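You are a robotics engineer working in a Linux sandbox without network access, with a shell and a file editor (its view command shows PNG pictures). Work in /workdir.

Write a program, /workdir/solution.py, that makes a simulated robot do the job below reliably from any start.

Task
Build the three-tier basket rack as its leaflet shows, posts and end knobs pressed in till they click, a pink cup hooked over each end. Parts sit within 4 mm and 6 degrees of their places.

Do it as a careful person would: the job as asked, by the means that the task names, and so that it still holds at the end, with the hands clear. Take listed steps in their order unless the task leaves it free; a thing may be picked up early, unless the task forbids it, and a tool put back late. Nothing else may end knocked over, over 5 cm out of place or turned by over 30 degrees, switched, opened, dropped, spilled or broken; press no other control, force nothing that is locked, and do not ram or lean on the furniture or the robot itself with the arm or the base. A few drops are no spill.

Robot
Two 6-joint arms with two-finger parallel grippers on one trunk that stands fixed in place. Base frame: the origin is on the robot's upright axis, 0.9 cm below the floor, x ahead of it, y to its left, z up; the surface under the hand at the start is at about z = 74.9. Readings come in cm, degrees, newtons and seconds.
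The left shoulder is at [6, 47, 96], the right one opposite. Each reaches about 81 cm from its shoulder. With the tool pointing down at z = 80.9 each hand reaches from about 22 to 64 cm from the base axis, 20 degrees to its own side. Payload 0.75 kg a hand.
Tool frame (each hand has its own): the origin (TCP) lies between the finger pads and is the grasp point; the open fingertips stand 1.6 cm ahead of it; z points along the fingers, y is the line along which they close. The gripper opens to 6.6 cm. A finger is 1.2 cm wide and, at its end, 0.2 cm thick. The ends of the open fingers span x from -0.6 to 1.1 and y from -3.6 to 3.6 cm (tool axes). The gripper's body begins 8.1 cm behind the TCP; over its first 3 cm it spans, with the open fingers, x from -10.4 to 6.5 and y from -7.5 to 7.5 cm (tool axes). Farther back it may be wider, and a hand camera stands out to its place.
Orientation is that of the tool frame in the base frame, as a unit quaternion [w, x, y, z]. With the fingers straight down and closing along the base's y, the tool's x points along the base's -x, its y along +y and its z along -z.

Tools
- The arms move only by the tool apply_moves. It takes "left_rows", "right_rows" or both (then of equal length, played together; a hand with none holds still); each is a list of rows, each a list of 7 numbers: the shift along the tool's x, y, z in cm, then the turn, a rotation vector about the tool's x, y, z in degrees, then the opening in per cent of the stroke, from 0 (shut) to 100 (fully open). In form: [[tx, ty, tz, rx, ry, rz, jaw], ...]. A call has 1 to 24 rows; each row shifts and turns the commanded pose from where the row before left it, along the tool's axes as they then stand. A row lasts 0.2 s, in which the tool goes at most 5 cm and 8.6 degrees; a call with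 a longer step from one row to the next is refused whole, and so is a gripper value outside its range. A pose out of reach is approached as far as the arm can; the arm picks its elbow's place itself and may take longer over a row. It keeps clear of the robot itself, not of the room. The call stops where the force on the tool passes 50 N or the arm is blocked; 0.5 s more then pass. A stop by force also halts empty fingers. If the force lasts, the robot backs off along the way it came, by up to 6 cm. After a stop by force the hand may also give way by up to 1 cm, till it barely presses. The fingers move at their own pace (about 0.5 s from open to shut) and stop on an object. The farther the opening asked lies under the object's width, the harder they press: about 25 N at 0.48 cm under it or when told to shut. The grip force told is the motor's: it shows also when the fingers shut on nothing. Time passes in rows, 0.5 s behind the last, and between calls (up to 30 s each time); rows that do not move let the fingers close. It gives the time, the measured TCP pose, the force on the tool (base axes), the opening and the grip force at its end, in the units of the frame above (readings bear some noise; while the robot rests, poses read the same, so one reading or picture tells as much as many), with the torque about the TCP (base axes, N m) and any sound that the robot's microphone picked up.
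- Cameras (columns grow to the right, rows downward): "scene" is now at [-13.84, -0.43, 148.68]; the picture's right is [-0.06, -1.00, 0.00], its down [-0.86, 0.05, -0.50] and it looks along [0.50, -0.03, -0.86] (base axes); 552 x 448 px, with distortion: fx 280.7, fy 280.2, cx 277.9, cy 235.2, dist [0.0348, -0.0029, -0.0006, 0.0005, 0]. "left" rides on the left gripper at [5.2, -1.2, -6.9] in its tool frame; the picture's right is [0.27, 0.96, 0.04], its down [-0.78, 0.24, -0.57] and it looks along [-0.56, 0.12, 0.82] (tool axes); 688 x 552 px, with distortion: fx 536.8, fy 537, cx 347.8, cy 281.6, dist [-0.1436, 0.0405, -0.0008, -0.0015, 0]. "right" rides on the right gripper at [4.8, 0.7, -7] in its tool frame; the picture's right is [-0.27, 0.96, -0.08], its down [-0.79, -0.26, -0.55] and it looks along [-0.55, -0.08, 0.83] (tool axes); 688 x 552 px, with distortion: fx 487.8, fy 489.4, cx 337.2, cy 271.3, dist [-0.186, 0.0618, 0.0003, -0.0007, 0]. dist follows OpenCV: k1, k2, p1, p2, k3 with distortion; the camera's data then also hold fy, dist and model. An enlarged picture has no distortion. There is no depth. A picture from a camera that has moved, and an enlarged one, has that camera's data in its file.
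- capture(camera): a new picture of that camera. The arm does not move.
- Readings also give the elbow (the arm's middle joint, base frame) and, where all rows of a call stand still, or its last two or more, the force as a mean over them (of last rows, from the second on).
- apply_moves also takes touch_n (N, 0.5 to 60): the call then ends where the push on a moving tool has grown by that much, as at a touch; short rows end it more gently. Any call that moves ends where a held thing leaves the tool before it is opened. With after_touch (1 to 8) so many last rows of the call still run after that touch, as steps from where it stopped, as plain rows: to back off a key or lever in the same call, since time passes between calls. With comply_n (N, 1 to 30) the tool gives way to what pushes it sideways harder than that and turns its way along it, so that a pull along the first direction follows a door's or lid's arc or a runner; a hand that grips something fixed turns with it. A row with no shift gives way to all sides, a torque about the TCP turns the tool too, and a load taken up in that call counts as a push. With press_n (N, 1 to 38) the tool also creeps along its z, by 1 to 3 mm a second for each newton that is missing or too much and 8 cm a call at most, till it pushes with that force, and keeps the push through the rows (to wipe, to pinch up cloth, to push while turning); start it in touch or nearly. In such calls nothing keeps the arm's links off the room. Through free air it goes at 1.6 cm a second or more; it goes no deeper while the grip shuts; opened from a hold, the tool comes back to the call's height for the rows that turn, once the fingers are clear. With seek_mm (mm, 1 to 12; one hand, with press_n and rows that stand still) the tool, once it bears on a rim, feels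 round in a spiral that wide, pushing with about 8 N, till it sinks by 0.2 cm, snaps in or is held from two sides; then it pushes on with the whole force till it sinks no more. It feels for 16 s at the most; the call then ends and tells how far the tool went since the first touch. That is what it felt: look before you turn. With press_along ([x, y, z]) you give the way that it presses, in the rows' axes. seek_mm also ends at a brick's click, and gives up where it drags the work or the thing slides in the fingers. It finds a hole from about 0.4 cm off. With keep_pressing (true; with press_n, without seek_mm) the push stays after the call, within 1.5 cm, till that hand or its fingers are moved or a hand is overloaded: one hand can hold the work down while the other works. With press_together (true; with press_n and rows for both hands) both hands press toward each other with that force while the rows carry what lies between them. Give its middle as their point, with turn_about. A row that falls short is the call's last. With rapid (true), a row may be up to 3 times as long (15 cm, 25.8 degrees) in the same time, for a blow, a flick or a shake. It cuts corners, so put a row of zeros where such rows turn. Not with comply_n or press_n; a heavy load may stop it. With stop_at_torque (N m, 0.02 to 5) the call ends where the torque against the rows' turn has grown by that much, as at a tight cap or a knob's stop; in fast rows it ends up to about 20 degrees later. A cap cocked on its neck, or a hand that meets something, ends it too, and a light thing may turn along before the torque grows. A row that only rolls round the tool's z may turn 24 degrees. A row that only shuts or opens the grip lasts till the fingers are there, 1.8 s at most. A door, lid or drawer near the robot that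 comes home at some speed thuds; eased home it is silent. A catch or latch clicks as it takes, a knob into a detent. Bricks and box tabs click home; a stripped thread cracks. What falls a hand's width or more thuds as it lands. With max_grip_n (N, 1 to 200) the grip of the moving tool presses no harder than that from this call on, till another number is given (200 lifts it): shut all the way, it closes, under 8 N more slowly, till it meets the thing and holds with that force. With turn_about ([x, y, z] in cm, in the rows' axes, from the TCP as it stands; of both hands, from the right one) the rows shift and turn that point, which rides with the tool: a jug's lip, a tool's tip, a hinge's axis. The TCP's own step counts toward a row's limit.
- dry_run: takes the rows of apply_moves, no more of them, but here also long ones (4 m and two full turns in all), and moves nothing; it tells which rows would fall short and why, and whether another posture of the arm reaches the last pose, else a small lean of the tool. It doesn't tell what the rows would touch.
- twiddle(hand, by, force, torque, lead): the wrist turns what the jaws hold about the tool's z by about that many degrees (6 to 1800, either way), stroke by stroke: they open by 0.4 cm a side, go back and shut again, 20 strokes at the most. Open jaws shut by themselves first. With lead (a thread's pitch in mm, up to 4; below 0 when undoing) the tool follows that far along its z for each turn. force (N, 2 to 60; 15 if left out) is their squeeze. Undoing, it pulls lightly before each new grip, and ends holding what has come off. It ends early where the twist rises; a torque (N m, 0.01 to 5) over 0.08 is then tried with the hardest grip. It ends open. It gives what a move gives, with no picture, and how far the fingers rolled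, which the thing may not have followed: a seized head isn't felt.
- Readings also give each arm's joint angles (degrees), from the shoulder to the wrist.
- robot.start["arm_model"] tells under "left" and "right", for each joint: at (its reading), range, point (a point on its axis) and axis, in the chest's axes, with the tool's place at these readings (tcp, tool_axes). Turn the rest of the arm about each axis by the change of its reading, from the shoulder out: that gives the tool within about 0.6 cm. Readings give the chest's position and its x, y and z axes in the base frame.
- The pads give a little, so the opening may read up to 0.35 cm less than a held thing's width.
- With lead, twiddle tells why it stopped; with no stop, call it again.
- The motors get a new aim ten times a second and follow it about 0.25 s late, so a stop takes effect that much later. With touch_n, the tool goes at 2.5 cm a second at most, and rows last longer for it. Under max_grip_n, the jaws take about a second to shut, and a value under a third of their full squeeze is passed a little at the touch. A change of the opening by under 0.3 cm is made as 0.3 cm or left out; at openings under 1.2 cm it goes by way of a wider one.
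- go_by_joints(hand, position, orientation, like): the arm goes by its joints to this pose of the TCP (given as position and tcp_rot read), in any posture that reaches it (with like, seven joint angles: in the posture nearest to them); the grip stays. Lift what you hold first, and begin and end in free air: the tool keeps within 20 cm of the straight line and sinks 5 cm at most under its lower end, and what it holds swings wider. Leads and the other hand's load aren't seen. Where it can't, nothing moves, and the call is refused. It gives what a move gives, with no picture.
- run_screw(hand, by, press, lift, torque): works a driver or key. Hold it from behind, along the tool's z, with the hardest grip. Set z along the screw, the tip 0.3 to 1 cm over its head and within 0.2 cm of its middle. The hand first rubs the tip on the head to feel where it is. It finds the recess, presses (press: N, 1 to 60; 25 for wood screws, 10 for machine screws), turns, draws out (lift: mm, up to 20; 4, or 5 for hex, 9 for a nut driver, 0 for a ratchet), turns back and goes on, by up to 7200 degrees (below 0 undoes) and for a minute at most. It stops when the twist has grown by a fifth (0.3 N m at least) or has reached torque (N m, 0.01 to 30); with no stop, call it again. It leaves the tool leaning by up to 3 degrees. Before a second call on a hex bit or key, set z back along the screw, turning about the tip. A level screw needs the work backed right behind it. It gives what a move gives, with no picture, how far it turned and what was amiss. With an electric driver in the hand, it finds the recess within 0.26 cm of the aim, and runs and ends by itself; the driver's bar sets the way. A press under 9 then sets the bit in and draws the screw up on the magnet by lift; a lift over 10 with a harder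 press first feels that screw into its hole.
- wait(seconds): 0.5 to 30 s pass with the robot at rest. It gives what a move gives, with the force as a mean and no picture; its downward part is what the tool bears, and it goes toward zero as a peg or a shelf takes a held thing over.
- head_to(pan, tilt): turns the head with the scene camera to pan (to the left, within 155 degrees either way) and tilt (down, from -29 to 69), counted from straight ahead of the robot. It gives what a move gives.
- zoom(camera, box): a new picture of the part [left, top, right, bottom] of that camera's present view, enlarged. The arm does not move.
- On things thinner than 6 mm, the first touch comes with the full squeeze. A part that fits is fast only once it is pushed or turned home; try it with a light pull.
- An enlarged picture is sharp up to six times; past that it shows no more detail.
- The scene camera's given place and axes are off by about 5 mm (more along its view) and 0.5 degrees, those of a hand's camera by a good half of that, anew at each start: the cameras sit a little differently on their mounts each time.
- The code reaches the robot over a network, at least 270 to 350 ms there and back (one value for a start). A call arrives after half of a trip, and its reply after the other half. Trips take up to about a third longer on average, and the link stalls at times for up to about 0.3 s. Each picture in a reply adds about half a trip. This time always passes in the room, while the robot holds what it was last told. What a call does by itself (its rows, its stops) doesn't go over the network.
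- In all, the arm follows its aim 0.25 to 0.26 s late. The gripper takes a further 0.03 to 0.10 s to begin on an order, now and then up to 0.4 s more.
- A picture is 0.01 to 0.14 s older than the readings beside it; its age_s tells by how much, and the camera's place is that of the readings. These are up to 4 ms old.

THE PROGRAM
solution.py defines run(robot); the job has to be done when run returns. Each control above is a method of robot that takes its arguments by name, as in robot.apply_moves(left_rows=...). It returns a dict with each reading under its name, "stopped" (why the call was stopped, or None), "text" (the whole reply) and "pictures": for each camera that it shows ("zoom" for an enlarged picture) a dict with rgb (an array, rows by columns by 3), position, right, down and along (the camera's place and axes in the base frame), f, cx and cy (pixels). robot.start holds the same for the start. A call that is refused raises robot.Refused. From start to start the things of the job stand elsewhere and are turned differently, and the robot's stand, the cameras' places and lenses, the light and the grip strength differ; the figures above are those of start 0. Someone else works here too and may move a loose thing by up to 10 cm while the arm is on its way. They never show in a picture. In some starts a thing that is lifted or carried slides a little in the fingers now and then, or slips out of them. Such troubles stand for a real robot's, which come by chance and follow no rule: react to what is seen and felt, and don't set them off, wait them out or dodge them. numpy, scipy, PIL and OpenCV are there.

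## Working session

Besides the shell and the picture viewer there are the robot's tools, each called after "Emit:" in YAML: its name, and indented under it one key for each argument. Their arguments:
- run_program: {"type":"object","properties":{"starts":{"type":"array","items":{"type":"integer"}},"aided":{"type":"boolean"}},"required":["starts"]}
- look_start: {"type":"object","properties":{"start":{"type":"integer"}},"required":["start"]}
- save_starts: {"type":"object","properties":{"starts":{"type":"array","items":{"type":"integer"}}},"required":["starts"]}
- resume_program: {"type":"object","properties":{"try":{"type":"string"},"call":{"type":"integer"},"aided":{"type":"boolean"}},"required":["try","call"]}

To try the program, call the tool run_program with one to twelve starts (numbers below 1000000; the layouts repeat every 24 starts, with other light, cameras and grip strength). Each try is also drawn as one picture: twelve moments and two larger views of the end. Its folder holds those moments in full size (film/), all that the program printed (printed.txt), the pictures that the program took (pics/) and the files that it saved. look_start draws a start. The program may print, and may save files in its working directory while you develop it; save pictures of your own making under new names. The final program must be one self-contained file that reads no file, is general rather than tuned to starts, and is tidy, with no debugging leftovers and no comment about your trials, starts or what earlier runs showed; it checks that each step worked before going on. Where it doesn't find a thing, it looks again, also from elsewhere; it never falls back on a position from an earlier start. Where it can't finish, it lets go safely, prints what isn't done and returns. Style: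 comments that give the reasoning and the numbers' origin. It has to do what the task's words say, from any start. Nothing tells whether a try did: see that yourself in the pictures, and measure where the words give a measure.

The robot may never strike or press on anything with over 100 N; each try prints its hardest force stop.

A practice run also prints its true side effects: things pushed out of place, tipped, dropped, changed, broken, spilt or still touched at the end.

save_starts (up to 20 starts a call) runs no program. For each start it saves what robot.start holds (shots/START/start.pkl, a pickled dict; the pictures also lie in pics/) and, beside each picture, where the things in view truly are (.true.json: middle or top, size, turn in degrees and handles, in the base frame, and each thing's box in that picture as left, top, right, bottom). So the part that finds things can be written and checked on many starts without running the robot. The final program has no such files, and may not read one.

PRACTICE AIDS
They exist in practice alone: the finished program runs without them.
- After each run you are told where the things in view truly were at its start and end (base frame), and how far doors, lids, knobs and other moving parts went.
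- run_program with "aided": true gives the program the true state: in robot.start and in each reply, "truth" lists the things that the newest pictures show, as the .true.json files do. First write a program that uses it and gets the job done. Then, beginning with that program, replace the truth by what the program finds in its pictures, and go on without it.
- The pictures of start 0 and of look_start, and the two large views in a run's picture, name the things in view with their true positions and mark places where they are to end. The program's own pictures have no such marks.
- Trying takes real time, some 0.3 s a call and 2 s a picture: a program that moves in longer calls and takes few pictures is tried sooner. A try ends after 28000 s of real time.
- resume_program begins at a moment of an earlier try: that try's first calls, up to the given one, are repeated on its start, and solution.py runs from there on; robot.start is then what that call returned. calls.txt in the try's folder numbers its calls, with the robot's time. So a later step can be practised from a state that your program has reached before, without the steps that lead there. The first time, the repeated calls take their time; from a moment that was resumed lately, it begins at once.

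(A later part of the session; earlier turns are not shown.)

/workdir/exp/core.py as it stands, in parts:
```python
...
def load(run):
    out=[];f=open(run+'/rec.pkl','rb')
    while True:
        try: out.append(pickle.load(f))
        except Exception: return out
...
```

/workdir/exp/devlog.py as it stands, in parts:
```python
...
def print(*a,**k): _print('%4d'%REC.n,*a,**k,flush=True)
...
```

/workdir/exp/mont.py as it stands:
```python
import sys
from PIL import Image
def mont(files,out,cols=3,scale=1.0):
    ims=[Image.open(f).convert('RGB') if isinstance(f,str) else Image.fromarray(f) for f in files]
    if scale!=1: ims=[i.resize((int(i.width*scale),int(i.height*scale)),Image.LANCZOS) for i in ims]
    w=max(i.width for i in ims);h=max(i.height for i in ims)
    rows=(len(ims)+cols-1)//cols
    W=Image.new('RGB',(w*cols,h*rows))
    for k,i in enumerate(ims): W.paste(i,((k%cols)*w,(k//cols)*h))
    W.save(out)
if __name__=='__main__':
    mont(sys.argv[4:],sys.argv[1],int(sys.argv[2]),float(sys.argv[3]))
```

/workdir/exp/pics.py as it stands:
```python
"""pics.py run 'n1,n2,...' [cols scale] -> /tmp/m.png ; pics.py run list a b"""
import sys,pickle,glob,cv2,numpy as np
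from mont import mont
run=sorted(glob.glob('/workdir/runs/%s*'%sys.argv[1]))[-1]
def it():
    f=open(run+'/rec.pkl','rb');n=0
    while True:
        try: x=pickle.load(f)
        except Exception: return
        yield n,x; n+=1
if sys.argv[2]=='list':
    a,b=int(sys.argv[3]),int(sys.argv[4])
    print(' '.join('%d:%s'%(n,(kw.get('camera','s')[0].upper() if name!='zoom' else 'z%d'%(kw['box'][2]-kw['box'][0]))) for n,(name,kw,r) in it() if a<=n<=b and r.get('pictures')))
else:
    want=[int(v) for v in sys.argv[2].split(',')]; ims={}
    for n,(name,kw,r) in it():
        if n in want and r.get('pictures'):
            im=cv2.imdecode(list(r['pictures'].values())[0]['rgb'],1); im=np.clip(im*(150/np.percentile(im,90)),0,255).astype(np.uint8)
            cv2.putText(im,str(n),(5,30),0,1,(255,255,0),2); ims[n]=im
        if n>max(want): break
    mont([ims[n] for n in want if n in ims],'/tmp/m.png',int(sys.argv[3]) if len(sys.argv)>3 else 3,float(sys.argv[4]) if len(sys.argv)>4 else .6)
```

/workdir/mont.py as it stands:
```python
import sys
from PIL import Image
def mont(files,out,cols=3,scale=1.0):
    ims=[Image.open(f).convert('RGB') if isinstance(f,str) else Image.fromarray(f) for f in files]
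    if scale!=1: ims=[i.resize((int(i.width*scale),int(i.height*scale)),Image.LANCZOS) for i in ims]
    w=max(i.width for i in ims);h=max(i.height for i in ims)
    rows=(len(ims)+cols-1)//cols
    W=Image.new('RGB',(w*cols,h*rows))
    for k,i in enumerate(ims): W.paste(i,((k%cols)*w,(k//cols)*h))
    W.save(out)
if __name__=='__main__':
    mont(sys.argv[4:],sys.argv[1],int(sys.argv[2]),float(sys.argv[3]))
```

Emit:
run_program:
  starts: [2,4,6,7]

```text
start 2: the program ran to its end; ended at 1733 s after 1044 calls; force stops 0; side effects: none; picture: runs/014_start2/film.png
truly, at the start (base frame, cm): purple rack basket middle [60.9, -4.5, 76.8], turned -93.0 degrees; green rack basket middle [69.9, 20.3, 76.4], turned 88.0 degrees; blue rack basket middle [67.9, -30.6, 76.4], turned 85.0 degrees; yellow divider middle [56.2, -24.6, 76.9], turned -95.0 degrees; yellow divider middle [52.4, -24.2, 76.9], turned -95.0 degrees; yellow divider middle [48.6, -23.9, 76.9], turned -95.0 degrees; yellow divider middle [44.8, -23.5, 76.9], turned -95.0 degrees; pink hanging cup middle [41.9, -38.4, 77.1], turned -75.0 degrees; pink hanging cup middle [53.5, -37.8, 77.2], turned -174.0 degrees; long white post middle [49.0, 12.8, 79.7], turned 14.0 degrees; short grey post middle [49.9, 18.2, 78.5], turned 64.0 degrees; white end knob middle [47.4, -12.5, 76.3], turned -54.0 degrees; long white post middle [54.4, 12.0, 79.7], turned 48.0 degrees; short grey post middle [55.3, 17.4, 78.5], turned -6.0 degrees; white end knob middle [47.7, -7.2, 76.3], turned 24.0 degrees; long white post middle [50.7, 23.7, 79.7], turned 138.0 degrees
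truly, at the end (base frame, cm): purple rack basket middle [30.1, 2.5, 75.9], turned -94.0 degrees; green rack basket middle [30.1, 2.5, 87.9], turned 86.0 degrees; blue rack basket middle [30.1, 2.5, 97.3], turned 86.0 degrees; yellow divider middle [30.4, 5.9, 88.3], turned 176.0 degrees; yellow divider middle [29.8, -1.0, 88.3], turned 176.0 degrees; yellow divider middle [30.4, 5.9, 76.6], turned 176.0 degrees; yellow divider middle [29.9, -1.1, 76.6], turned 176.0 degrees; pink hanging cup middle [41.9, -38.4, 77.1], turned -76.0 degrees; pink hanging cup middle [53.5, -37.8, 77.2], turned -174.0 degrees; long white post middle [38.3, 12.4, 82.1], turned 12.0 degrees; short grey post middle [23.5, 13.6, 92.6], turned 30.0 degrees; white end knob middle [36.7, -8.6, 99.7], turned -27.0 degrees; white end knob middle [38.3, 12.4, 99.8], turned -9.0 degrees; long white post middle [23.6, 13.6, 82.1], turned 86.0 degrees; short grey post middle [21.9, -7.5, 92.6], turned -120.0 degrees; white end knob middle [21.9, -7.5, 99.7], turned -148.0 degrees
 seen
1043 Given up, since no knob is to be seen. Not done: [('knob', 'blue'), ('cup', 'blue')].
1044 real 1579 cpu 131

start 4: the program ran to its end; ended at 429 s after 213 calls; force stops 0; side effects: none; picture: runs/014_start4/film.png
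truly, at the start (base frame, cm): purple rack basket middle [59.7, -6.9, 77.3], turned -91.0 degrees; green rack basket middle [68.1, -43.2, 76.9], turned 96.0 degrees; blue rack basket middle [68.4, 18.7, 76.9], turned -89.0 degrees; yellow divider middle [55.1, -27.1, 77.4], turned -93.0 degrees; yellow divider middle [52.9, -26.8, 77.4], turned -92.0 degrees; yellow divider middle [49.1, -26.7, 77.4], turned -92.0 degrees; yellow divider middle [46.8, -25.6, 77.4], turned -93.0 degrees; pink hanging cup middle [45.1, -39.6, 77.7], turned 178.0 degrees; pink hanging cup middle [53.1, -40.6, 77.7], turned -3.0 degrees; long white post middle [49.2, 16.5, 80.1], turned 156.0 degrees; short grey post middle [48.7, 21.9, 79.0], turned -111.0 degrees; white end knob middle [47.4, 6.0, 76.0], turned 87.0 degrees; long white post middle [55.1, 11.6, 80.1], turned -171.0 degrees; short grey post middle [53.7, 27.8, 79.0], turned -98.0 degrees; white end knob middle [46.6, -9.2, 76.8], turned 170.0 degrees; long white post middle [49.7, 11.1, 80.1], turned 162.0 degrees
truly, at the end (base frame, cm): purple rack basket middle [28.5, 2.1, 76.4], turned -91.0 degrees; green rack basket middle [68.1, -43.2, 76.9], turned 96.0 degrees; blue rack basket middle [68.4, 18.7, 76.9], turned -89.0 degrees; yellow divider middle [55.1, -27.1, 77.4], turned -93.0 degrees; yellow divider middle [52.9, -26.8, 77.4], turned -92.0 degrees; yellow divider middle [49.1, -26.7, 77.4], turned -92.0 degrees; yellow divider middle [46.8, -25.6, 77.4], turned -93.0 degrees; pink hanging cup middle [45.1, -39.6, 77.7], turned 178.0 degrees; pink hanging cup middle [53.1, -40.6, 77.7], turned -3.0 degrees; long white post middle [49.2, 16.5, 80.1], turned 156.0 degrees; short grey post middle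 [48.7, 21.9, 79.0], turned -111.0 degrees; white end knob middle [33.1, 26.8, 75.1], turned -13.0 degrees; long white post middle [55.1, 11.6, 80.1], turned -171.0 degrees; short grey post middle [53.7, 27.8, 79.0], turned -98.0 degrees; white end knob middle [46.6, -9.3, 76.8], turned 170.0 degrees; long white post middle [49.7, 11.1, 80.1], turned 162.0 degrees
ivider', 'green'), ('short post', 'green'), ('blue', 'green'), ('knob', 'blue'), ('cup', 'blue')].
 213 real 328 cpu 58

start 6: the program ran to its end; ended at 1166 s after 613 calls; force stops 0; side effects: rack middle is still touched; picture: runs/014_start6/film.png
truly, at the start (base frame, cm): purple rack basket middle [53.6, 4.1, 77.3], turned -87.0 degrees; green rack basket middle [70.1, -21.2, 76.9], turned -115.0 degrees; blue rack basket middle [57.7, 31.4, 76.9], turned -82.0 degrees; yellow divider middle [41.6, -19.1, 77.4], turned -84.0 degrees; yellow divider middle [45.0, -18.8, 77.4], turned -85.0 degrees; yellow divider middle [49.9, -18.2, 77.4], turned 96.0 degrees; yellow divider middle [52.0, -18.1, 77.4], turned 96.0 degrees; pink hanging cup middle [45.1, -31.9, 77.7], turned -175.0 degrees; pink hanging cup middle [53.9, -31.9, 77.7], turned 173.0 degrees; long white post middle [42.5, 19.4, 79.9], turned 136.0 degrees; short grey post middle [46.8, 25.0, 78.9], turned 107.0 degrees; white end knob middle [31.8, 19.9, 75.2], turned 63.0 degrees; long white post middle [41.1, 29.3, 79.9], turned 78.0 degrees; short grey post middle [41.8, 24.3, 78.9], turned -154.0 degrees; white end knob middle [41.3, -1.7, 76.8], turned 109.0 degrees; long white post middle [40.4, 34.3, 79.9], turned 172.0 degrees
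truly, at the end (base frame, cm): purple rack basket middle [26.8, 1.5, 76.3], turned -85.0 degrees; green rack basket middle [29.2, -34.1, 110.3], turned -90.0 degrees; blue rack basket middle [57.7, 31.4, 76.9], turned -82.0 degrees; yellow divider middle [27.1, -1.7, 77.0], turned -175.0 degrees; yellow divider middle [26.5, 4.7, 77.0], turned -175.0 degrees; yellow divider middle [49.6, -18.3, 77.4], turned 96.0 degrees; yellow divider middle [52.0, -18.2, 77.4], turned 95.0 degrees; pink hanging cup middle [45.1, -31.9, 77.7], turned -175.0 degrees; pink hanging cup middle [53.9, -31.9, 77.7], turned 173.0 degrees; long white post middle [34.4, -7.5, 82.1], turned 94.0 degrees; short grey post middle [46.6, 25.2, 78.9], turned 107.0 degrees; white end knob middle [28.4, 27.0, 75.7], turned 25.0 degrees; long white post middle [20.9, -8.7, 82.1], turned -7.0 degrees; short grey post middle [41.6, 24.6, 78.9], turned -154.0 degrees; white end knob middle [27.3, -23.3, 75.7], turned -116.0 degrees; long white post middle [32.7, 11.8, 82.1], turned 146.0 degrees
ider', 'green'), ('short post', 'green'), ('blue', 'green'), ('knob', 'blue'), ('cup', 'blue')].
 613 real 1086 cpu 234

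start 7: the program ran to its end; ended at 590 s after 302 calls; force stops 0; side effects: none; picture: runs/014_start7/film.png
truly, at the start (base frame, cm): purple rack basket middle [52.2, -2.7, 77.5], turned -81.0 degrees; green rack basket middle [67.9, -33.1, 77.1], turned 109.0 degrees; blue rack basket middle [60.4, 22.6, 77.1], turned -89.0 degrees; yellow divider middle [40.5, -25.9, 77.6], turned 94.0 degrees; yellow divider middle [43.9, -25.7, 77.6], turned 94.0 degrees; yellow divider middle [48.3, -24.0, 77.6], turned 93.0 degrees; yellow divider middle [50.7, -25.2, 77.6], turned 94.0 degrees; pink hanging cup middle [40.6, -37.9, 77.8], turned -108.0 degrees; pink hanging cup middle [50.1, -39.0, 77.8], turned 42.0 degrees; long white post middle [40.7, 24.1, 80.0], turned -100.0 degrees; short grey post middle [41.9, 14.4, 79.0], turned 93.0 degrees; white end knob middle [32.8, 9.9, 75.4], turned 136.0 degrees; long white post middle [41.3, 19.3, 80.0], turned -83.0 degrees; short grey post middle [46.2, 19.9, 79.0], turned 10.0 degrees; white end knob middle [40.5, -8.0, 77.0], turned -6.0 degrees; long white post middle [46.8, 15.0, 80.0], turned -62.0 degrees
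truly, at the end (base frame, cm): purple rack basket middle [26.9, 2.4, 76.5], turned -86.0 degrees; green rack basket middle [67.9, -33.1, 77.1], turned 109.0 degrees; blue rack basket middle [60.4, 22.6, 77.1], turned -89.0 degrees; yellow divider middle [27.1, -0.7, 77.2], turned 4.0 degrees; yellow divider middle [26.6, 5.6, 77.2], turned -176.0 degrees; yellow divider middle [49.3, -24.3, 77.1], turned 94.0 degrees; yellow divider middle [50.8, -25.3, 77.6], turned 94.0 degrees; pink hanging cup middle [40.6, -37.9, 77.8], turned -108.0 degrees; pink hanging cup middle [50.1, -39.0, 77.8], turned 42.0 degrees; long white post middle [40.7, 24.1, 80.0], turned -100.0 degrees; short grey post middle [41.9, 14.4, 79.0], turned 93.0 degrees; white end knob middle [29.0, 27.1, 75.9], turned -20.0 degrees; long white post middle [41.3, 19.3, 80.0], turned -83.0 degrees; short grey post middle [46.2, 19.9, 79.0], turned 10.0 degrees; white end knob middle [40.8, -8.3, 77.0], turned -6.0 degrees; long white post middle [46.8, 15.0, 80.0], turned -62.0 degrees
ivider', 'green'), ('short post', 'green'), ('blue', 'green'), ('knob', 'blue'), ('cup', 'blue')].
 302 real 485 cpu 73
```

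```bash
cd /workdir; cat > exp/sum.sh <<'EOF'
#!/bin/bash
# sum.sh RUN : the unusual lines of the logs
for d in /workdir/runs/$1*; do echo "== $(basename $d) takes $(grep -c TAKE $d/log.txt)"; grep -E "Setback|Given|REFUSED|HEARD|SHORT|tight|lost|REPRESS|Error|site|built|real ${2:+|$2}" $d/log.txt | cut -c1-${W:-150} | head -${N:-40}; done
EOF
chmod +x exp/sum.sh; exp/sum.sh 014 studied
```

```text
== 014_start2 takes 21
  77 studied [ 44.63 -11.85  80.08] 36 168 0.4 3.6 3
  81 studied [54.22 12.13 79.71] 0 29 0.96 0 3
  81 site [29.75  2.   78.28] strip 25.8 spare 8.3
 389 REPRESS right 0.0
 656 REPRESS right 0.0
 749 REPRESS left 0.0
 763    HEARD pop
 778    tight route -0.13 [3.84, 4]
 882 REPRESS left 0.01
 901 Setback: the knob did not click
 910 REPRESS left 0.01
 930 Setback: the knob did not click
 939 REPRESS left 0.01
 959 Setback: the knob did not click
 968 REPRESS left 0.01
 986 Setback: the knob did not click
 995 REPRESS left 0.01
1016 Setback: the knob did not click
1016 Setback: the knob did not click
1025 Setback: no knob is to be seen
1031 Setback: no knob is to be seen
1037 Setback: no knob is to be seen
1043 Setback: no knob is to be seen
1043 Given up, since no knob is to be seen. Not done: [('knob', 'blue'), ('cup', 'blue')].
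1044 real 1579 cpu 131
== 014_start4 takes 3
  77    lost blue [52.68 18.65 77.02]
  82 studied [46.53  6.25 76.14] 93 29 0.97 0 3
  82 site [27.45  2.   78.81] strip 26.1 spare 8.9
 188 Setback: no grip brings the divider to its place
 194 Setback: no grip brings the divider to its place
 200 Setback: no grip brings the divider to its place
 206 Setback: no grip brings the divider to its place
 212 Setback: no grip brings the divider to its place
 212 Given up, since no grip brings the divider to its place. Not done: [('divider', 'purple'), ('long post', 'purple'), ('green', 'purple'), ('divide
 213 real 328 cpu 58
== 014_start6 takes 15
  78 studied [39.04 -2.39 75.14] 79 105 0.49 3.6 3
  83 studied [ 41.08 -33.39  76.76] 35 -165 0.36 3.6 3
  88 studied [38.72 -0.17 75.2 ] 102 -76 0.48 3.6 3
  94 studied [32.2  20.04 75.36] 96 -58 0.97 0 3
 105 studied [ 41.17 -33.16  76.58] 35 -168 0.35 3.6 3
 110 studied [39.09 -2.51 75.03] 80 105 0.53 3.6 3
 115 studied [38.76  0.09 75.09] 111 -70 0.42 3.6 3
 118 site [27.31  1.98 78.8 ] strip 20.6 spare 4.7
 122    lost knob [32.2  20.04 75.36]
 122 Setback: the knob is not where it was
 135 studied [25.95 27.16 75.39] 93 -83 0.97 0 3
 466 Setback: the green is not seen in the fingers
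 504 Setback: the rack is not seen
 540 Setback: the rack is not seen
 575 Setback: the rack is not seen
 612 Setback: the rack is not seen
 612 Given up, since the rack is not seen. Not done: [('green', 'purple'), ('divider', 'green'), ('short post', 'green'), ('blue', 'green'), ('knob', 
 613 real 1086 cpu 234
== 014_start7 takes 6
  78 studied [32.48 10.   75.68] 95 -136 0.8 0 3
  78 site [26.51  1.99 78.85] strip 19.4 spare 3.9
 273 Setback: the divider does not sit in its place
 283    lost divider [ 48.19 -24.06  77.6 ]
 283 Setback: no grip brings the divider to its place
 289 Setback: no grip brings the divider to its place
 295 Setback: no grip brings the divider to its place
 301 Setback: no grip brings the divider to its place
 301 Given up, since no grip brings the divider to its place. Not done: [('divider', 'purple'), ('long post', 'purple'), ('green', 'purple'), ('divide
 302 real 485 cpu 73
```

View /workdir/runs/014_start2/film.png

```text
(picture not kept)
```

```bash
cd /workdir && L=runs/014_start2/log.txt; awk '$1>=736 && $1<=766' $L | cut -c1-150; echo ...; awk '$1>=858 && $1<=901' $L | cut -c1-150; grep TAKE $L | cut -c1-150
```

```text
 736      press [-0.02  0.03  0.  ] [ 0.21 -0.11 -0.  ] -0.47 [  4.3 -10.3  15.6] 8
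 737      press [-0.03  0.03 -0.01] [ 0.21 -0.11 -0.  ] -0.84 [ 5.6 -6.2 16.4] 8
 738      press [-0.02  0.09  0.  ] [0.21 0.15 0.  ] -1.24 [ 0.2  0.7 14.6] 8
 739      press [-0.02  0.1  -0.01] [0.11 0.2  0.  ] -1.64 [ 3.8 -7.7 25.7] 8
 740      press [-0.05  0.1  -0.01] [0.   0.26 0.  ] -2.06 [ 1.5 -1.2 23.5] 8
 741      press [-0.03  0.07 -0.02] [-0.11  0.06 -0.16] -2.47 [ 4.9 -6.1 37.8] 8
 742      press [-0.04  0.09 -0.02] [-0. -0. -0.] -2.88 [ 2.2 -2.4 37.6] 8
 743      press [-0.03  0.1  -0.02] [ 0. -0. -0.] -3.25 [ 1.9  1.6 38.4] 8
 749    rack [ 0.43 -0.19  0.01 -0.    0.   -2.  ] [(0.85, 97), (0.44, 60), (0.63, 127), (0.97, 314), (0.48, 117)]
 749    seated [ 0.09  0.14  0.4  -0.08 -0.47 -0.  ] [(0.36, 94), (0.99, 65)]
 749 REPRESS left 0.0
 756    at pick [-0.09  0.05  0.07] [-0.11 -0.18  0.33] [-3.4  3.2  2.3]
 757    shut 2.48 2.65
 758      press [-0.01 -0.01 -0.01] [-0.  0. -0.] -0.36 [ 1.6 -2.2  8.9] 8
 759      press [-0.01 -0.01 -0.04] [-0.    0.   -0.06] -0.78 [ 2.8 -5.9 18.7] 8
 760      press [ 0.01 -0.01 -0.05] [ 0.1  -0.06 -0.  ] -1.21 [ 0.5 -1.  18.2] 8
 761      press [-0.02 -0.   -0.06] [ 0.26 -0.03 -0.16] -1.64 [ 1.3 -3.5 22.7] 8
 762      press [-0.05  0.04 -0.12] [ 0.16  0.04 -0.17] -2.0 [  6.5 -11.5  32.9] 9
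 763    HEARD pop
 766 TAKE knob t=1324.0 right cost 0.11 open 4.6 tilt 0 [ 32.79 -23.11  75.07] -> [21.74 -7.57 99.39] [ 42.  25. 118.   0.  37.  -5.]
...
 860    rack [ 0.   -0.   -0.   -0.   -0.    0.02] [(0.81, 340), (0.7, 89)]
 860    held [ 0.07 -0.17  0.02  0.94 -0.05 -0.29] [(0.86, 97), (0.96, 23)] tool [-0.01  0.05  0.03 -0.02 -0.   -0.01]
 863    rack [-0.   -0.   -0.   -0.    0.    0.05] [(0.79, 42), (0.77, 288), (0.75, 89)]
 863    held [ 0.05 -0.01  0.01  0.19 -0.08 -0.11] [(0.9, 87), (0.55, 17)] tool [-0.   -0.05  0.18 -0.01  0.02 -0.03]
 865    aligned 2 [0.07 2.01] 2.89 [12.4 22.5  5.4]
 866      down [0.18 1.44] -0.42 -8.2 12
 867      down [0.07 1.54] -1.97 -2.9 12
 872    aligned 3 [0.08 1.76] 3.02 [12.  22.5  4.4]
 873      down [0.11 1.01] 0.26 0.8 12
 874      down [0.06 0.25] -0.22 1.2 12
 875      down [0.14 0.1 ] -0.57 3.1 12
 876      down [0.09 0.09] -0.75 0.3 12
 877      down [0.04 0.12] -1.48 2.7 12
 882    rack [ 0.03 -0.05  0.01  0.    0.   -0.03] [(0.77, 301), (0.58, 105)]
 882    seated [-0.08 -0.09  0.31  2.56 -3.31  0.  ] [(1.0, 36), (1.0, 44)]
 882 REPRESS left 0.01
 889    at pick [-0.03 -0.    0.05] [-0.11 -0.26 -0.01] [ 0.9 -2.3  4.8]
 890    shut 2.48 2.65
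 891      press [-0.   -0.   -0.01] [0.07 0.09 0.15] -0.59 [ 6.6 -7.1 12.7] 12
 892      press [-0.    0.02 -0.04] [0.07 0.09 0.15] -1.11 [ 9.1 -9.9 19.2] 12
 893      press [-0.02  0.07 -0.05] [-0.03  0.15  0.26] -1.69 [ 2.1 -1.5 16.8] 12
 894      press [-0.02  0.07 -0.06] [-0.04  0.16  0.1 ] -2.3 [ 8.5 -7.4 24.2] 12
 895      press [-0.04  0.15 -0.05] [-0.15  0.21  0.01] -2.93 [ 14.5 -14.1  34.8] 12
 896      press [-0.05  0.16 -0.05] [-0.15  0.21  0.01] -3.49 [ 8.  -6.1 31.7] 12
 897      press [-0.05  0.16 -0.06] [-0.01  0.26 -0.16] -4.02 [ 12.4 -11.4  39. ] 12
 901 Setback: the knob did not click
  81 TAKE knob t=175.4 right cost 0.71 open 4.6 tilt 24 [47.84 -1.83 76.21] -> [ 32.78 -23.14  74.68] [ 43.  52.  66.  19.  43. 136.]
 107 TAKE knob t=230.7 left cost 0.59 open 4.6 tilt 24 [48.01  3.43 76.29] -> [28.73 27.06 74.68] [-52.  51.  68.  22.  45. 126.]
 135 TAKE purple t=286.2 right cost 1.22 open 2.3 tilt 24 [60.85 -4.31 76.74] -> [29.75  2.   78.28] [ 35.  57.  53. -18.  52.  46.]
 186 TAKE divider t=388.5 right cost 0.04 open 2.3 tilt 0 [ 44.88 -23.46  76.75] -> [29.71 -1.01 76.53] [ 32.  35.  94.  -0.  51. -54.]
 216 TAKE divider t=437.3 right cost 0.63 open 2.3 tilt 24 [ 48.72 -23.69  76.72] -> [29.79  6.07 76.53] [ 20.  35.  97.  33.  41. -89.]
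 245 TAKE long post t=483.4 left cost 0.01 open 4.1 tilt 8 [48.81 12.95 79.62] -> [37.37 12.95 78.39] [-38.  42.  71.  -1.  58.   8.]
 279 TAKE long post t=536.7 left cost 0.00 open 4.1 tilt 0 [50.37 24.06 79.64] -> [22.64 13.42 78.38] [-27.  38.  78.   0.  64. -15.]
 315 TAKE long post t=588.3 left cost 0.08 open 4.1 tilt 16 [51.07 29.41 79.84] -> [21.89 -7.67 78.37] [-21.  27. 100.  -1.  37.   4.]
 351 TAKE long post t=643.4 left cost 0.25 open 4.1 tilt 32 [54.06 12.4  79.83] -> [36.78 -8.39 78.38] [-39.  39.  83.  21.  29. -35.]
 408 TAKE green t=736.2 left cost 1.07 open 2.3 tilt 32 [69.69 20.59 76.32] -> [29.91  1.96 90.02] [-16.  57.  58.  14.  35. -24.]
 438 TAKE divider t=785.3 right cost 0.08 open 2.3 tilt 8 [ 52.36 -23.94  76.71] -> [29.68 -1.72 88.17] [ 24.  43.  78.   9.  56. -66.]
 470 TAKE divider t=837.2 right cost 1.12 open 2.3 tilt 32 [ 56.07 -24.24  76.79] -> [29.97  5.28 88.17] [11. 46. 80. 40. 53. 81.]
 503 TAKE short post t=895.1 left cost 0.00 open 4.1 tilt 0 [49.44 18.57 78.57] -> [23.07 12.84 90.03] [-33.  44.  72.  -0.  64.  -3.]
 537 TAKE short post t=952.1 left cost 0.04 open 4.1 tilt 9 [54.78 17.8  78.7 ] -> [37.91 11.97 90.04] [-30.  48.  64.  -2.  59.  15.]
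 572 TAKE short post t=1007.0 left cost 0.13 open 4.1 tilt 24 [55.65 23.18 78.68] -> [21.93 -8.28 90.03] [-28.  37.  88.  13.  32. -26.]
 616 TAKE short post t=1075.3 left cost 0.49 open 4.1 tilt 40 [56.42 28.68 78.64] -> [36.62 -9.04 90.03] [ -34.   47.   77.   47.   62. -110.]
 673 TAKE blue t=1175.0 right cost 0.36 open 2.3 tilt 16 [ 67.99 -30.37  76.33] -> [29.89  1.83 99.35] [ 12.  54.  59.  17.  63. -81.]
 709 TAKE knob t=1232.3 left cost 0.12 open 4.6 tilt 0 [28.65 27.01 75.02] -> [23.14 12.87 99.37] [-41.  19. 131.  -0.  30.   4.]
 766 TAKE knob t=1324.0 right cost 0.11 open 4.6 tilt 0 [ 32.79 -23.11  75.07] -> [21.74 -7.57 99.39] [ 42.  25. 118.   0.  37.  -5.]
 805 TAKE knob t=1383.8 right cost 0.28 open 4.6 tilt 8 [ 47.29 -12.43  76.36] -> [36.47 -8.96 99.38] [41. 45. 75. -4. 53. 28.]
 845 TAKE knob t=1446.3 right cost 2.08 open 4.6 tilt 48 [47.44 -7.07 76.43] -> [38.45 12.1  99.36] [  30.   50.   80.   65.   49. -112.]
```

```bash
cd /workdir && cat > exp/calls.py <<'EOF'
import sys,pickle,glob,numpy as np
np.set_printoptions(precision=2,suppress=True,linewidth=170)
run=sorted(glob.glob('/workdir/runs/%s*'%sys.argv[1]))[-1]; f=open(run+'/rec.pkl','rb'); a,b=int(sys.argv[2]),int(sys.argv[3])
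for n in range(b+1):
    name,kw,r=pickle.load(f)
    if n>=a and name=='apply_moves':
        s='left' if 'left_rows' in kw else 'right'; R=np.array(kw[s+'_rows'])
        print(n,s[0],len(R),R[:,:6].sum(0),r[s+'_position'],r[s+'_wrist_force'],r[s+'_width'],r[s+'_grip_force'],r.get('heard') or '',r['stopped'] or '')
        if len(sys.argv)>4 and n==int(sys.argv[4]): print(r['text'][-300:])
EOF
python3 exp/calls.py 014_start2 728 765 763; grep -B1 -E "press.* [0-9]+$" runs/014_start2/log.txt | awk '/press|down/{c=$NF; if(c!=p&&p!="")print; p=c}' | cut -c1-110;  grep -E "press|down" runs/014_start6/log.txt | awk '{c=$NF; if(c!=p&&p!="")print; p=c}' | cut -c1-110
```

```text
729 l 2 [-0.    0.09 -0.11  0.94 -0.65  0.05] [23.48, 11.65, 103.01] [3.2, -8.9, 0.5] 2.48 32.8  
730 l 2 [ 0.1   0.12  0.2   0.07 -0.14  0.02] [23.54, 11.8, 102.76] [6.5, -13.8, 2.8] 2.48 33.1  
731 l 2 [ 0.03 -0.03  0.44  0.09 -0.39  0.03] [23.53, 11.8, 102.3] [6.3, -13.3, 3.9] 2.48 33.4  
732 l 2 [ 0.02 -0.03  0.57 -0.03  0.18  0.04] [23.53, 11.84, 101.79] [5.7, -12.2, 2.8] 2.48 32.9  
733 l 3 [-0.01 -0.07  0.92 -0.07  0.37  0.06] [23.53, 11.79, 101.32] [3.4, -8.5, 3.9] 2.48 32.7  
734 l 2 [ 0.04 -0.01  0.38 -0.    0.04  0.03] [23.52, 11.81, 101.01] [3.3, -8.7, 4.9] 2.48 32.8  
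735 l 2 [ 0.02 -0.02  0.48 -0.04  0.37  0.03] [23.52, 11.78, 100.99] [3.6, -8.3, 12.2] 2.48 33.0  
736 l 2 [ 0.18 -0.02  0.45 -0.05  0.82 -0.01] [23.5, 11.81, 100.99] [4.3, -10.3, 15.6] 2.48 32.9  
737 l 2 [ 0.11 -0.01  0.38 -0.22  0.8  -0.01] [23.49, 11.81, 100.98] [5.6, -6.2, 16.4] 2.48 32.7  
738 l 2 [ 0.09 -0.01  0.38 -0.2   0.76 -0.01] [23.5, 11.87, 100.99] [0.2, 0.7, 14.6] 2.48 33.1  
739 l 2 [ 0.08 -0.03  0.41 -0.21  0.61 -0.01] [23.5, 11.88, 100.98] [3.8, -7.7, 25.7] 2.48 32.9  
740 l 2 [ 0.08 -0.04  0.42 -0.12  0.59 -0.  ] [23.47, 11.88, 100.98] [1.5, -1.2, 23.5] 2.48 32.9  
741 l 2 [ 0.07 -0.03  0.43 -0.05  0.57 -0.  ] [23.49, 11.85, 100.97] [4.9, -6.1, 37.8] 2.48 33.2  
742 l 2 [ 0.09 -0.03  0.41  0.04  0.71  0.14] [23.48, 11.87, 100.97] [2.2, -2.4, 37.6] 2.48 32.7  
743 l 2 [ 0.05 -0.04  0.37 -0.03  0.69 -0.01] [23.49, 11.88, 100.97] [1.9, 1.6, 38.4] 2.48 33.4  
744 l 5 [-0.7   0.22 -3.26  0.85 -5.55 -0.08] [23.48, 11.85, 101.0] [-1.1, 0.8, 7.3] 2.48 33.0  
745 l 3 [0. 0. 0. 0. 0. 0.] [23.38, 11.8, 101.01] [-2.0, -1.2, 7.4] 4.64 0.0  
746 l 5 [-0.04  0.19 -2.58 -0.22  0.43 -0.2 ] [23.39, 12.1, 102.85] [-3.9, 6.8, -6.6] 4.64 0.0  
747 l 5 [-0.41 -0.01 -3.72  0.08 -1.34 -0.66] [23.62, 11.85, 106.44] [-3.1, 6.3, -6.6] 4.64 0.1  
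750 l 3 [-0.08  0.81 -1.19 -1.03  2.38 11.28] [24.0, 12.37, 108.22] [-6.8, 10.7, -6.4] 4.64 0.1  
751 l 5 [ 0.29 -0.09  3.38 -0.   -1.52  0.43] [24.23, 12.24, 104.1] [5.9, -13.1, 4.9] 4.64 0.0  
752 l 2 [ 0.09 -0.15  0.75  0.02 -0.61 -0.01] [24.25, 12.23, 103.31] [6.8, -12.9, 4.9] 4.64 0.1  
753 l 3 [ 0.12 -0.16  1.   -0.   -0.43  0.12] [24.08, 12.33, 102.24] [6.7, -13.2, 3.4] 4.64 0.0  
754 l 2 [-0.1  -0.06  1.09  0.1   0.52  0.05] [24.04, 12.24, 101.74] [3.9, -6.3, 4.4] 4.64 0.1  
755 l 2 [-0.02  0.04  0.97 -0.1   0.72  0.13] [24.04, 12.29, 101.3] [2.3, -3.0, 5.5] 4.64 0.0  
756 l 2 [-0.12  0.04  0.19  0.1   0.23  0.11] [24.03, 12.28, 101.13] [-3.4, 3.2, 2.3] 4.64 0.1  
757 l 3 [0. 0. 0. 0. 0. 0.] [24.08, 12.24, 101.05] [-6.6, 11.8, 0.2] 2.48 32.9  
758 l 2 [ 0.16 -0.08  0.45  0.16  0.79  0.  ] [24.07, 12.23, 101.04] [1.6, -2.2, 8.9] 2.48 33.0  
759 l 2 [ 0.16 -0.07  0.44  0.16  0.78 -0.  ] [24.07, 12.23, 101.01] [2.8, -5.9, 18.7] 2.48 32.8  
760 l 2 [ 0.16 -0.06  0.43  0.16  0.77  0.03] [24.09, 12.23, 101.0] [0.5, -1.0, 18.2] 2.48 33.2  
761 l 2 [ 0.16 -0.07  0.44  0.07  0.83 -0.  ] [24.06, 12.24, 100.99] [1.3, -3.5, 22.7] 2.48 33.1  
762 l 2 [ 0.14 -0.04  0.43 -0.07  0.78  0.13] [24.03, 12.28, 100.93] [6.5, -11.5, 32.9] 2.48 32.9 snap 
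763 l 4 [-0.73  0.32 -2.2  -0.48 -3.94 -0.16] [24.04, 12.28, 100.96] [-2.5, 7.1, -0.7] 2.48 33.5 pop 
right_joint angles: [8.9, -21.8, 0.0, 99.5, -2.5, 105.5, 7.6]
right_elbow: [0.4, -47.89, 126.11]
left joints allow a turn about the tool's z of: [170.0, -170.0]
chest position: [-0.0, -0.01, 96.0]
chest axes: [[1.0, 0.0, 0.0], [0.0, 1.0, 0.0], [0.0, 0.0, 1.0]]
head pan, tilt: [-0.1, 52.0]
heard: pop
764 l 3 [0. 0. 0. 0. 0. 0.] [24.08, 12.29, 100.9] [-4.4, 9.8, -3.7] 4.68 0.1 snap 
765 l 5 [ 0.05  0.06 -2.63  0.23  0.26 -0.28] [24.06, 12.32, 103.12] [-3.5, 7.4, -7.7] 4.68 0.0  
 273      press [-0.19  0.2  -0.12] [ 0.01  0.62 -0.15] -1.99 [-4.4  5.1 19.3] 1
 309      press [-0.08  0.1  -0.1 ] [ 0.22  0.13 -0.32] -2.26 [ 5.  -7.3 34.3] 2
 345      press [ 0.02  0.36 -0.17] [0.25 0.87 0.03] -4.65 [  3.2 -10.9  33.5] 3
 404      press [-0.09 -0.01 -0.15] [-0.19  0.17  0.16] -3.11 [-0.7 -2.5 29.8] 4
 531      press [ 0.    0.03 -0.12] [ 0.09 -0.06 -0.11] -1.52 [ 4.6 -9.4 26.5] 5
 566      press [-0.14  0.11 -0.12] [ 0.09  0.21 -0.01] -3.12 [ 7.2 -6.8 26.8] 6
 610      press [-0.11  0.25 -0.14] [0.19 0.51 0.3 ] -4.51 [  6.2 -22.7  34.2] 7
 669      press [ 0.   -0.   -0.13] [-0.1  -0.04  0.12] -2.16 [11.6 12.5 30.9] 8
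 762      press [-0.05  0.04 -0.12] [ 0.16  0.04 -0.17] -2.0 [  6.5 -11.5  32.9] 9
 791      down [0.08 0.13] -1.06 9.5 10
 799      press [-0.06 -0.08 -0.1 ] [-0.1   0.2   0.11] -2.84 [-1.9 -5.5 31.4] 11
 839      press [-0.03 -0.07 -0.11] [-0.33  0.23  0.04] -3.88 [ 9.7  8.9 45.7] 12
 336      press [-0.04  0.02 -0.12] [-0.  0. -0.] -1.34 [ 2.4 -3.6 21.2] 1
 372      press [-0.    0.01 -0.12] [-0.11  0.19  0.17] -1.98 [ 2.3 -5.5 18.6] 2
 406      press [-0.07  0.13 -0.1 ] [ 0.06  0.73 -0.21] -2.42 [-4.2 12.3 15.8] 3
 440      press [ 0.01  0.06 -0.1 ] [0.32 0.59 0.87] -1.45 [-4.6 -0.7 23.9] 4
```

```bash
cd /workdir && L=runs/014_start6/log.txt; awk '$1>=446 && $1<=505' $L | cut -c1-170; echo; L=runs/014_start2/log.txt; awk '$1>=409 && $1<=438 || $1>=674 && $1<=709' $L | cut -c1-170; python3 exp/pics.py 014_start6 list 446 490
```

```text
 446    rack [-0.   -0.01  0.    0.   -0.    0.02] [(1.0, 36), (0.69, 226)]
 446    seated [ 0.11  0.   -0.02  0.01 -0.85 -0.  ] [(1.0, 46), (0.74, 101)]
 446 TAKE green t=876.8 right cost 0.75 open 2.3 tilt 24 [ 70.67 -20.91  77.11] -> [27.26  1.77 89.31] [  23.   55.   59.  -23.   52. -120.]
 452    seen [-0.07  0.09 -0.16] [ 0.08 -0.49  0.07] [(0.95, 86), (0.96, 235)]
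 457    at pick [ 0.16 -0.1  -0.19] [-0.13  0.06  0.38] [3.9 0.8 3.1]
 458    shut 0.19 0.29
 459    lifted [-0.15  0.11  2.14] [0.16 0.06 0.15] [16.5  6.2 -8.4]
 464    rack [-0.01 -0.04  0.    0.   -0.   -0.45] [(0.45, 49), (0.51, 138)]
 464    held [ 0.04  0.08 -0.03 -0.07  0.69  0.01] [(0.64, 22), (0.24, 306)] tool [ 0.52 -0.12  0.17  0.06  0.08 -0.01]
 466    rack [-0.01 -0.04  0.    0.   -0.   -0.45] [(0.47, 49), (0.5, 138)]
 466    held [0.01 0.19 0.1  0.28 0.71 0.04] [(0.61, 24), (0.25, 306)] tool [ 0.56 -0.13  0.18  0.06  0.08 -0.04]
 466 Setback: the green is not seen in the fingers
 471    held [ 0.03  0.11  0.1   0.01 -0.1  -0.1 ] [(1.0, 18), (0.91, 236)] tool [-0.13 -0.02  0.09  0.   -0.01 -0.01]
 473    aligned 1 [0.24 0.58] 0.75 [5.  2.8 3.9]
 474      down [0.13 0.  ] 0.27 0.7 4
 475      down [ 0.18 -0.08] -0.06 1.6 4
 476      down [ 0.27 -0.07] -0.74 6.6 4
 486 TAKE green t=943.9 right cost 0.79 open 2.3 tilt 32 [ 71.01 -20.85  76.98] -> [27.26  1.77 89.31] [ 24.  54.  63. -34.  46.  69.]
 490    seen [ 0.   -0.01 -0.05] [-0.03 -0.08 -0.06] [(0.71, 95), (0.92, 309)]
 495    at pick [-0.04  0.03 -0.13] [ 0.09  0.06 -0.11] [-9.4 -4.   5. ]
 496    shut 0.19 0.29
 497    lifted [-0.04 -0.06  1.92] [-0.01  0.39  0.07] [15.2  7.8 -8.3]
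 502    rack [ 0.01 -0.03  0.    0.   -0.   -0.17] [(0.51, 126)]
 502    held [ 0.05  0.03 -0.06 -0.01  0.47 -0.06] [(0.34, 61), (0.87, 327)] tool [ 0.04  0.07  0.02 -0.03  0.01 -0.03]
 504 Setback: the rack is not seen

 413    seen [-0.03 -2.74  0.07] [-0.06  0.06 -0.02] [(0.19, 25), (0.95, 399)]
 417    at pick [-0.12 -0.07 -0.19] [0.17 0.38 0.2 ] [-16.4   6.9   5.6]
 418    shut 0.24 0.32
 419    lifted [0.04 0.09 2.12] [-0.32 -0.07  0.29] [18. -7. -9.]
 423    rack [-0.06  0.01  0.    0.   -0.    0.04] [(0.82, 145)]
 423    held [-0.1  -0.06 -0.14 -0.39 -0.88  0.16] [(0.51, 40), (0.95, 339)] tool [ 0.03 -0.05 -0.07 -0.01 -0.   -0.01]
 426    rack [0.01 0.   0.   0.   0.   0.02] [(0.78, 122)]
 426    held [ 0.02 -0.01  0.    0.26 -0.05  0.02] [(0.47, 49), (0.97, 346)] tool [ 0.03  0.   -0.05 -0.04 -0.02 -0.05]
 429    aligned 3 [0.14 1.81] 0.35 [-0.8  5.3  1.7]
 430      down [0.12 1.5 ] -0.18 3.7 4
 431      down [0.04 1.  ] -0.16 3.2 4
 432      down [0.02 0.2 ] -0.17 2.3 4
 433      down [0.27 0.17] -0.45 6.8 4
 438    rack [-0.11  0.03  0.    0.   -0.   -0.34] [(0.76, 114)]
 438    seated [-0.02  0.02 -0.   -0.    0.1  -0.21] [(0.92, 108), (0.97, 370)]
 438 TAKE divider t=785.3 right cost 0.08 open 2.3 tilt 8 [ 52.36 -23.94  76.71] -> [29.68 -1.72 88.17] [ 24.  43.  78.   9.  56. -66.]
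 677    seen [0.   0.28 0.11] [-0.01 -0.04  0.22] [(0.87, 122), (0.86, 335)]
 681    at pick [-0.07  0.04 -0.1 ] [-0.34  0.08 -0.11] [-23.7  -5.6   4. ]
 682    shut 0.24 0.32
 683    lifted [0.02 0.06 1.71] [ 0.01 -0.2   0.26] [ 9.7  2.5 -9.9]
 688    rack [ 0.    0.02  0.   -0.   -0.   -0.18] [(0.64, 45), (0.41, 14), (0.71, 147), (0.97, 43)]
 688    held [-0.   -0.   -0.1   0.72 -0.09  0.02] [(0.71, 39), (0.84, 260)] tool [-0.03 -0.03  0.01  0.03  0.02 -0.08]
 691    rack [ 0.02 -0.01 -0.   -0.   -0.    0.05] [(0.74, 35), (0.25, 16), (0.64, 121), (0.93, 29)]
 691    held [-0.01  0.02 -0.05  0.07  0.07 -0.04] [(0.73, 23), (0.82, 243)] tool [-0.03  0.03 -0.05 -0.    0.01 -0.05]
 693    aligned 2 [0.07 1.87] 2.32 [ 8.3 18.6  3.3]
 694      down [0.12 1.5 ] -0.32 0.0 8
 695      down [0.2  1.01] -0.37 0.5 8
 696      down [0.12 0.82] -1.71 0.0 8
 699    aligned 1 [0.12 1.96] 1.7 [ 5.2 15.9  4.8]
 700      down [0.1  1.63] -0.23 -0.1 8
 701      down [0.08 1.09] -0.16 -1.2 8
 702      down [0.09 0.91] -0.62 -0.3 8
 703      down [0.11 0.36] -0.92 -0.2 8
 704      down [0.1  0.36] -1.27 -1.2 8
 709    rack [ 0.01 -0.01  0.   -0.   -0.   -0.09] [(0.58, 24), (0.09, 11), (0.64, 114), (0.97, 34)]
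 709    seated [-0.01 -0.09 -0.03 -0.13  0.01 -0.02] [(0.86, 139), (0.97, 340)]
 709 TAKE knob t=1232.3 left cost 0.12 open 4.6 tilt 0 [28.65 27.01 75.02] -> [23.14 12.87 99.37] [-41.  19. 131.  -0.  30.   4.]
446:z92 451:R 452:z92 463:R 464:z128 465:R 466:z128 470:R 471:z92 481:z138 482:z138 483:z138 484:z138 485:z138 486:z138 489:R 490:z92
```

```bash
cd /workdir && python3 exp/pics.py 014_start6 446,463,464,501,502,483 3 0.8
```

```text
(no output)
```

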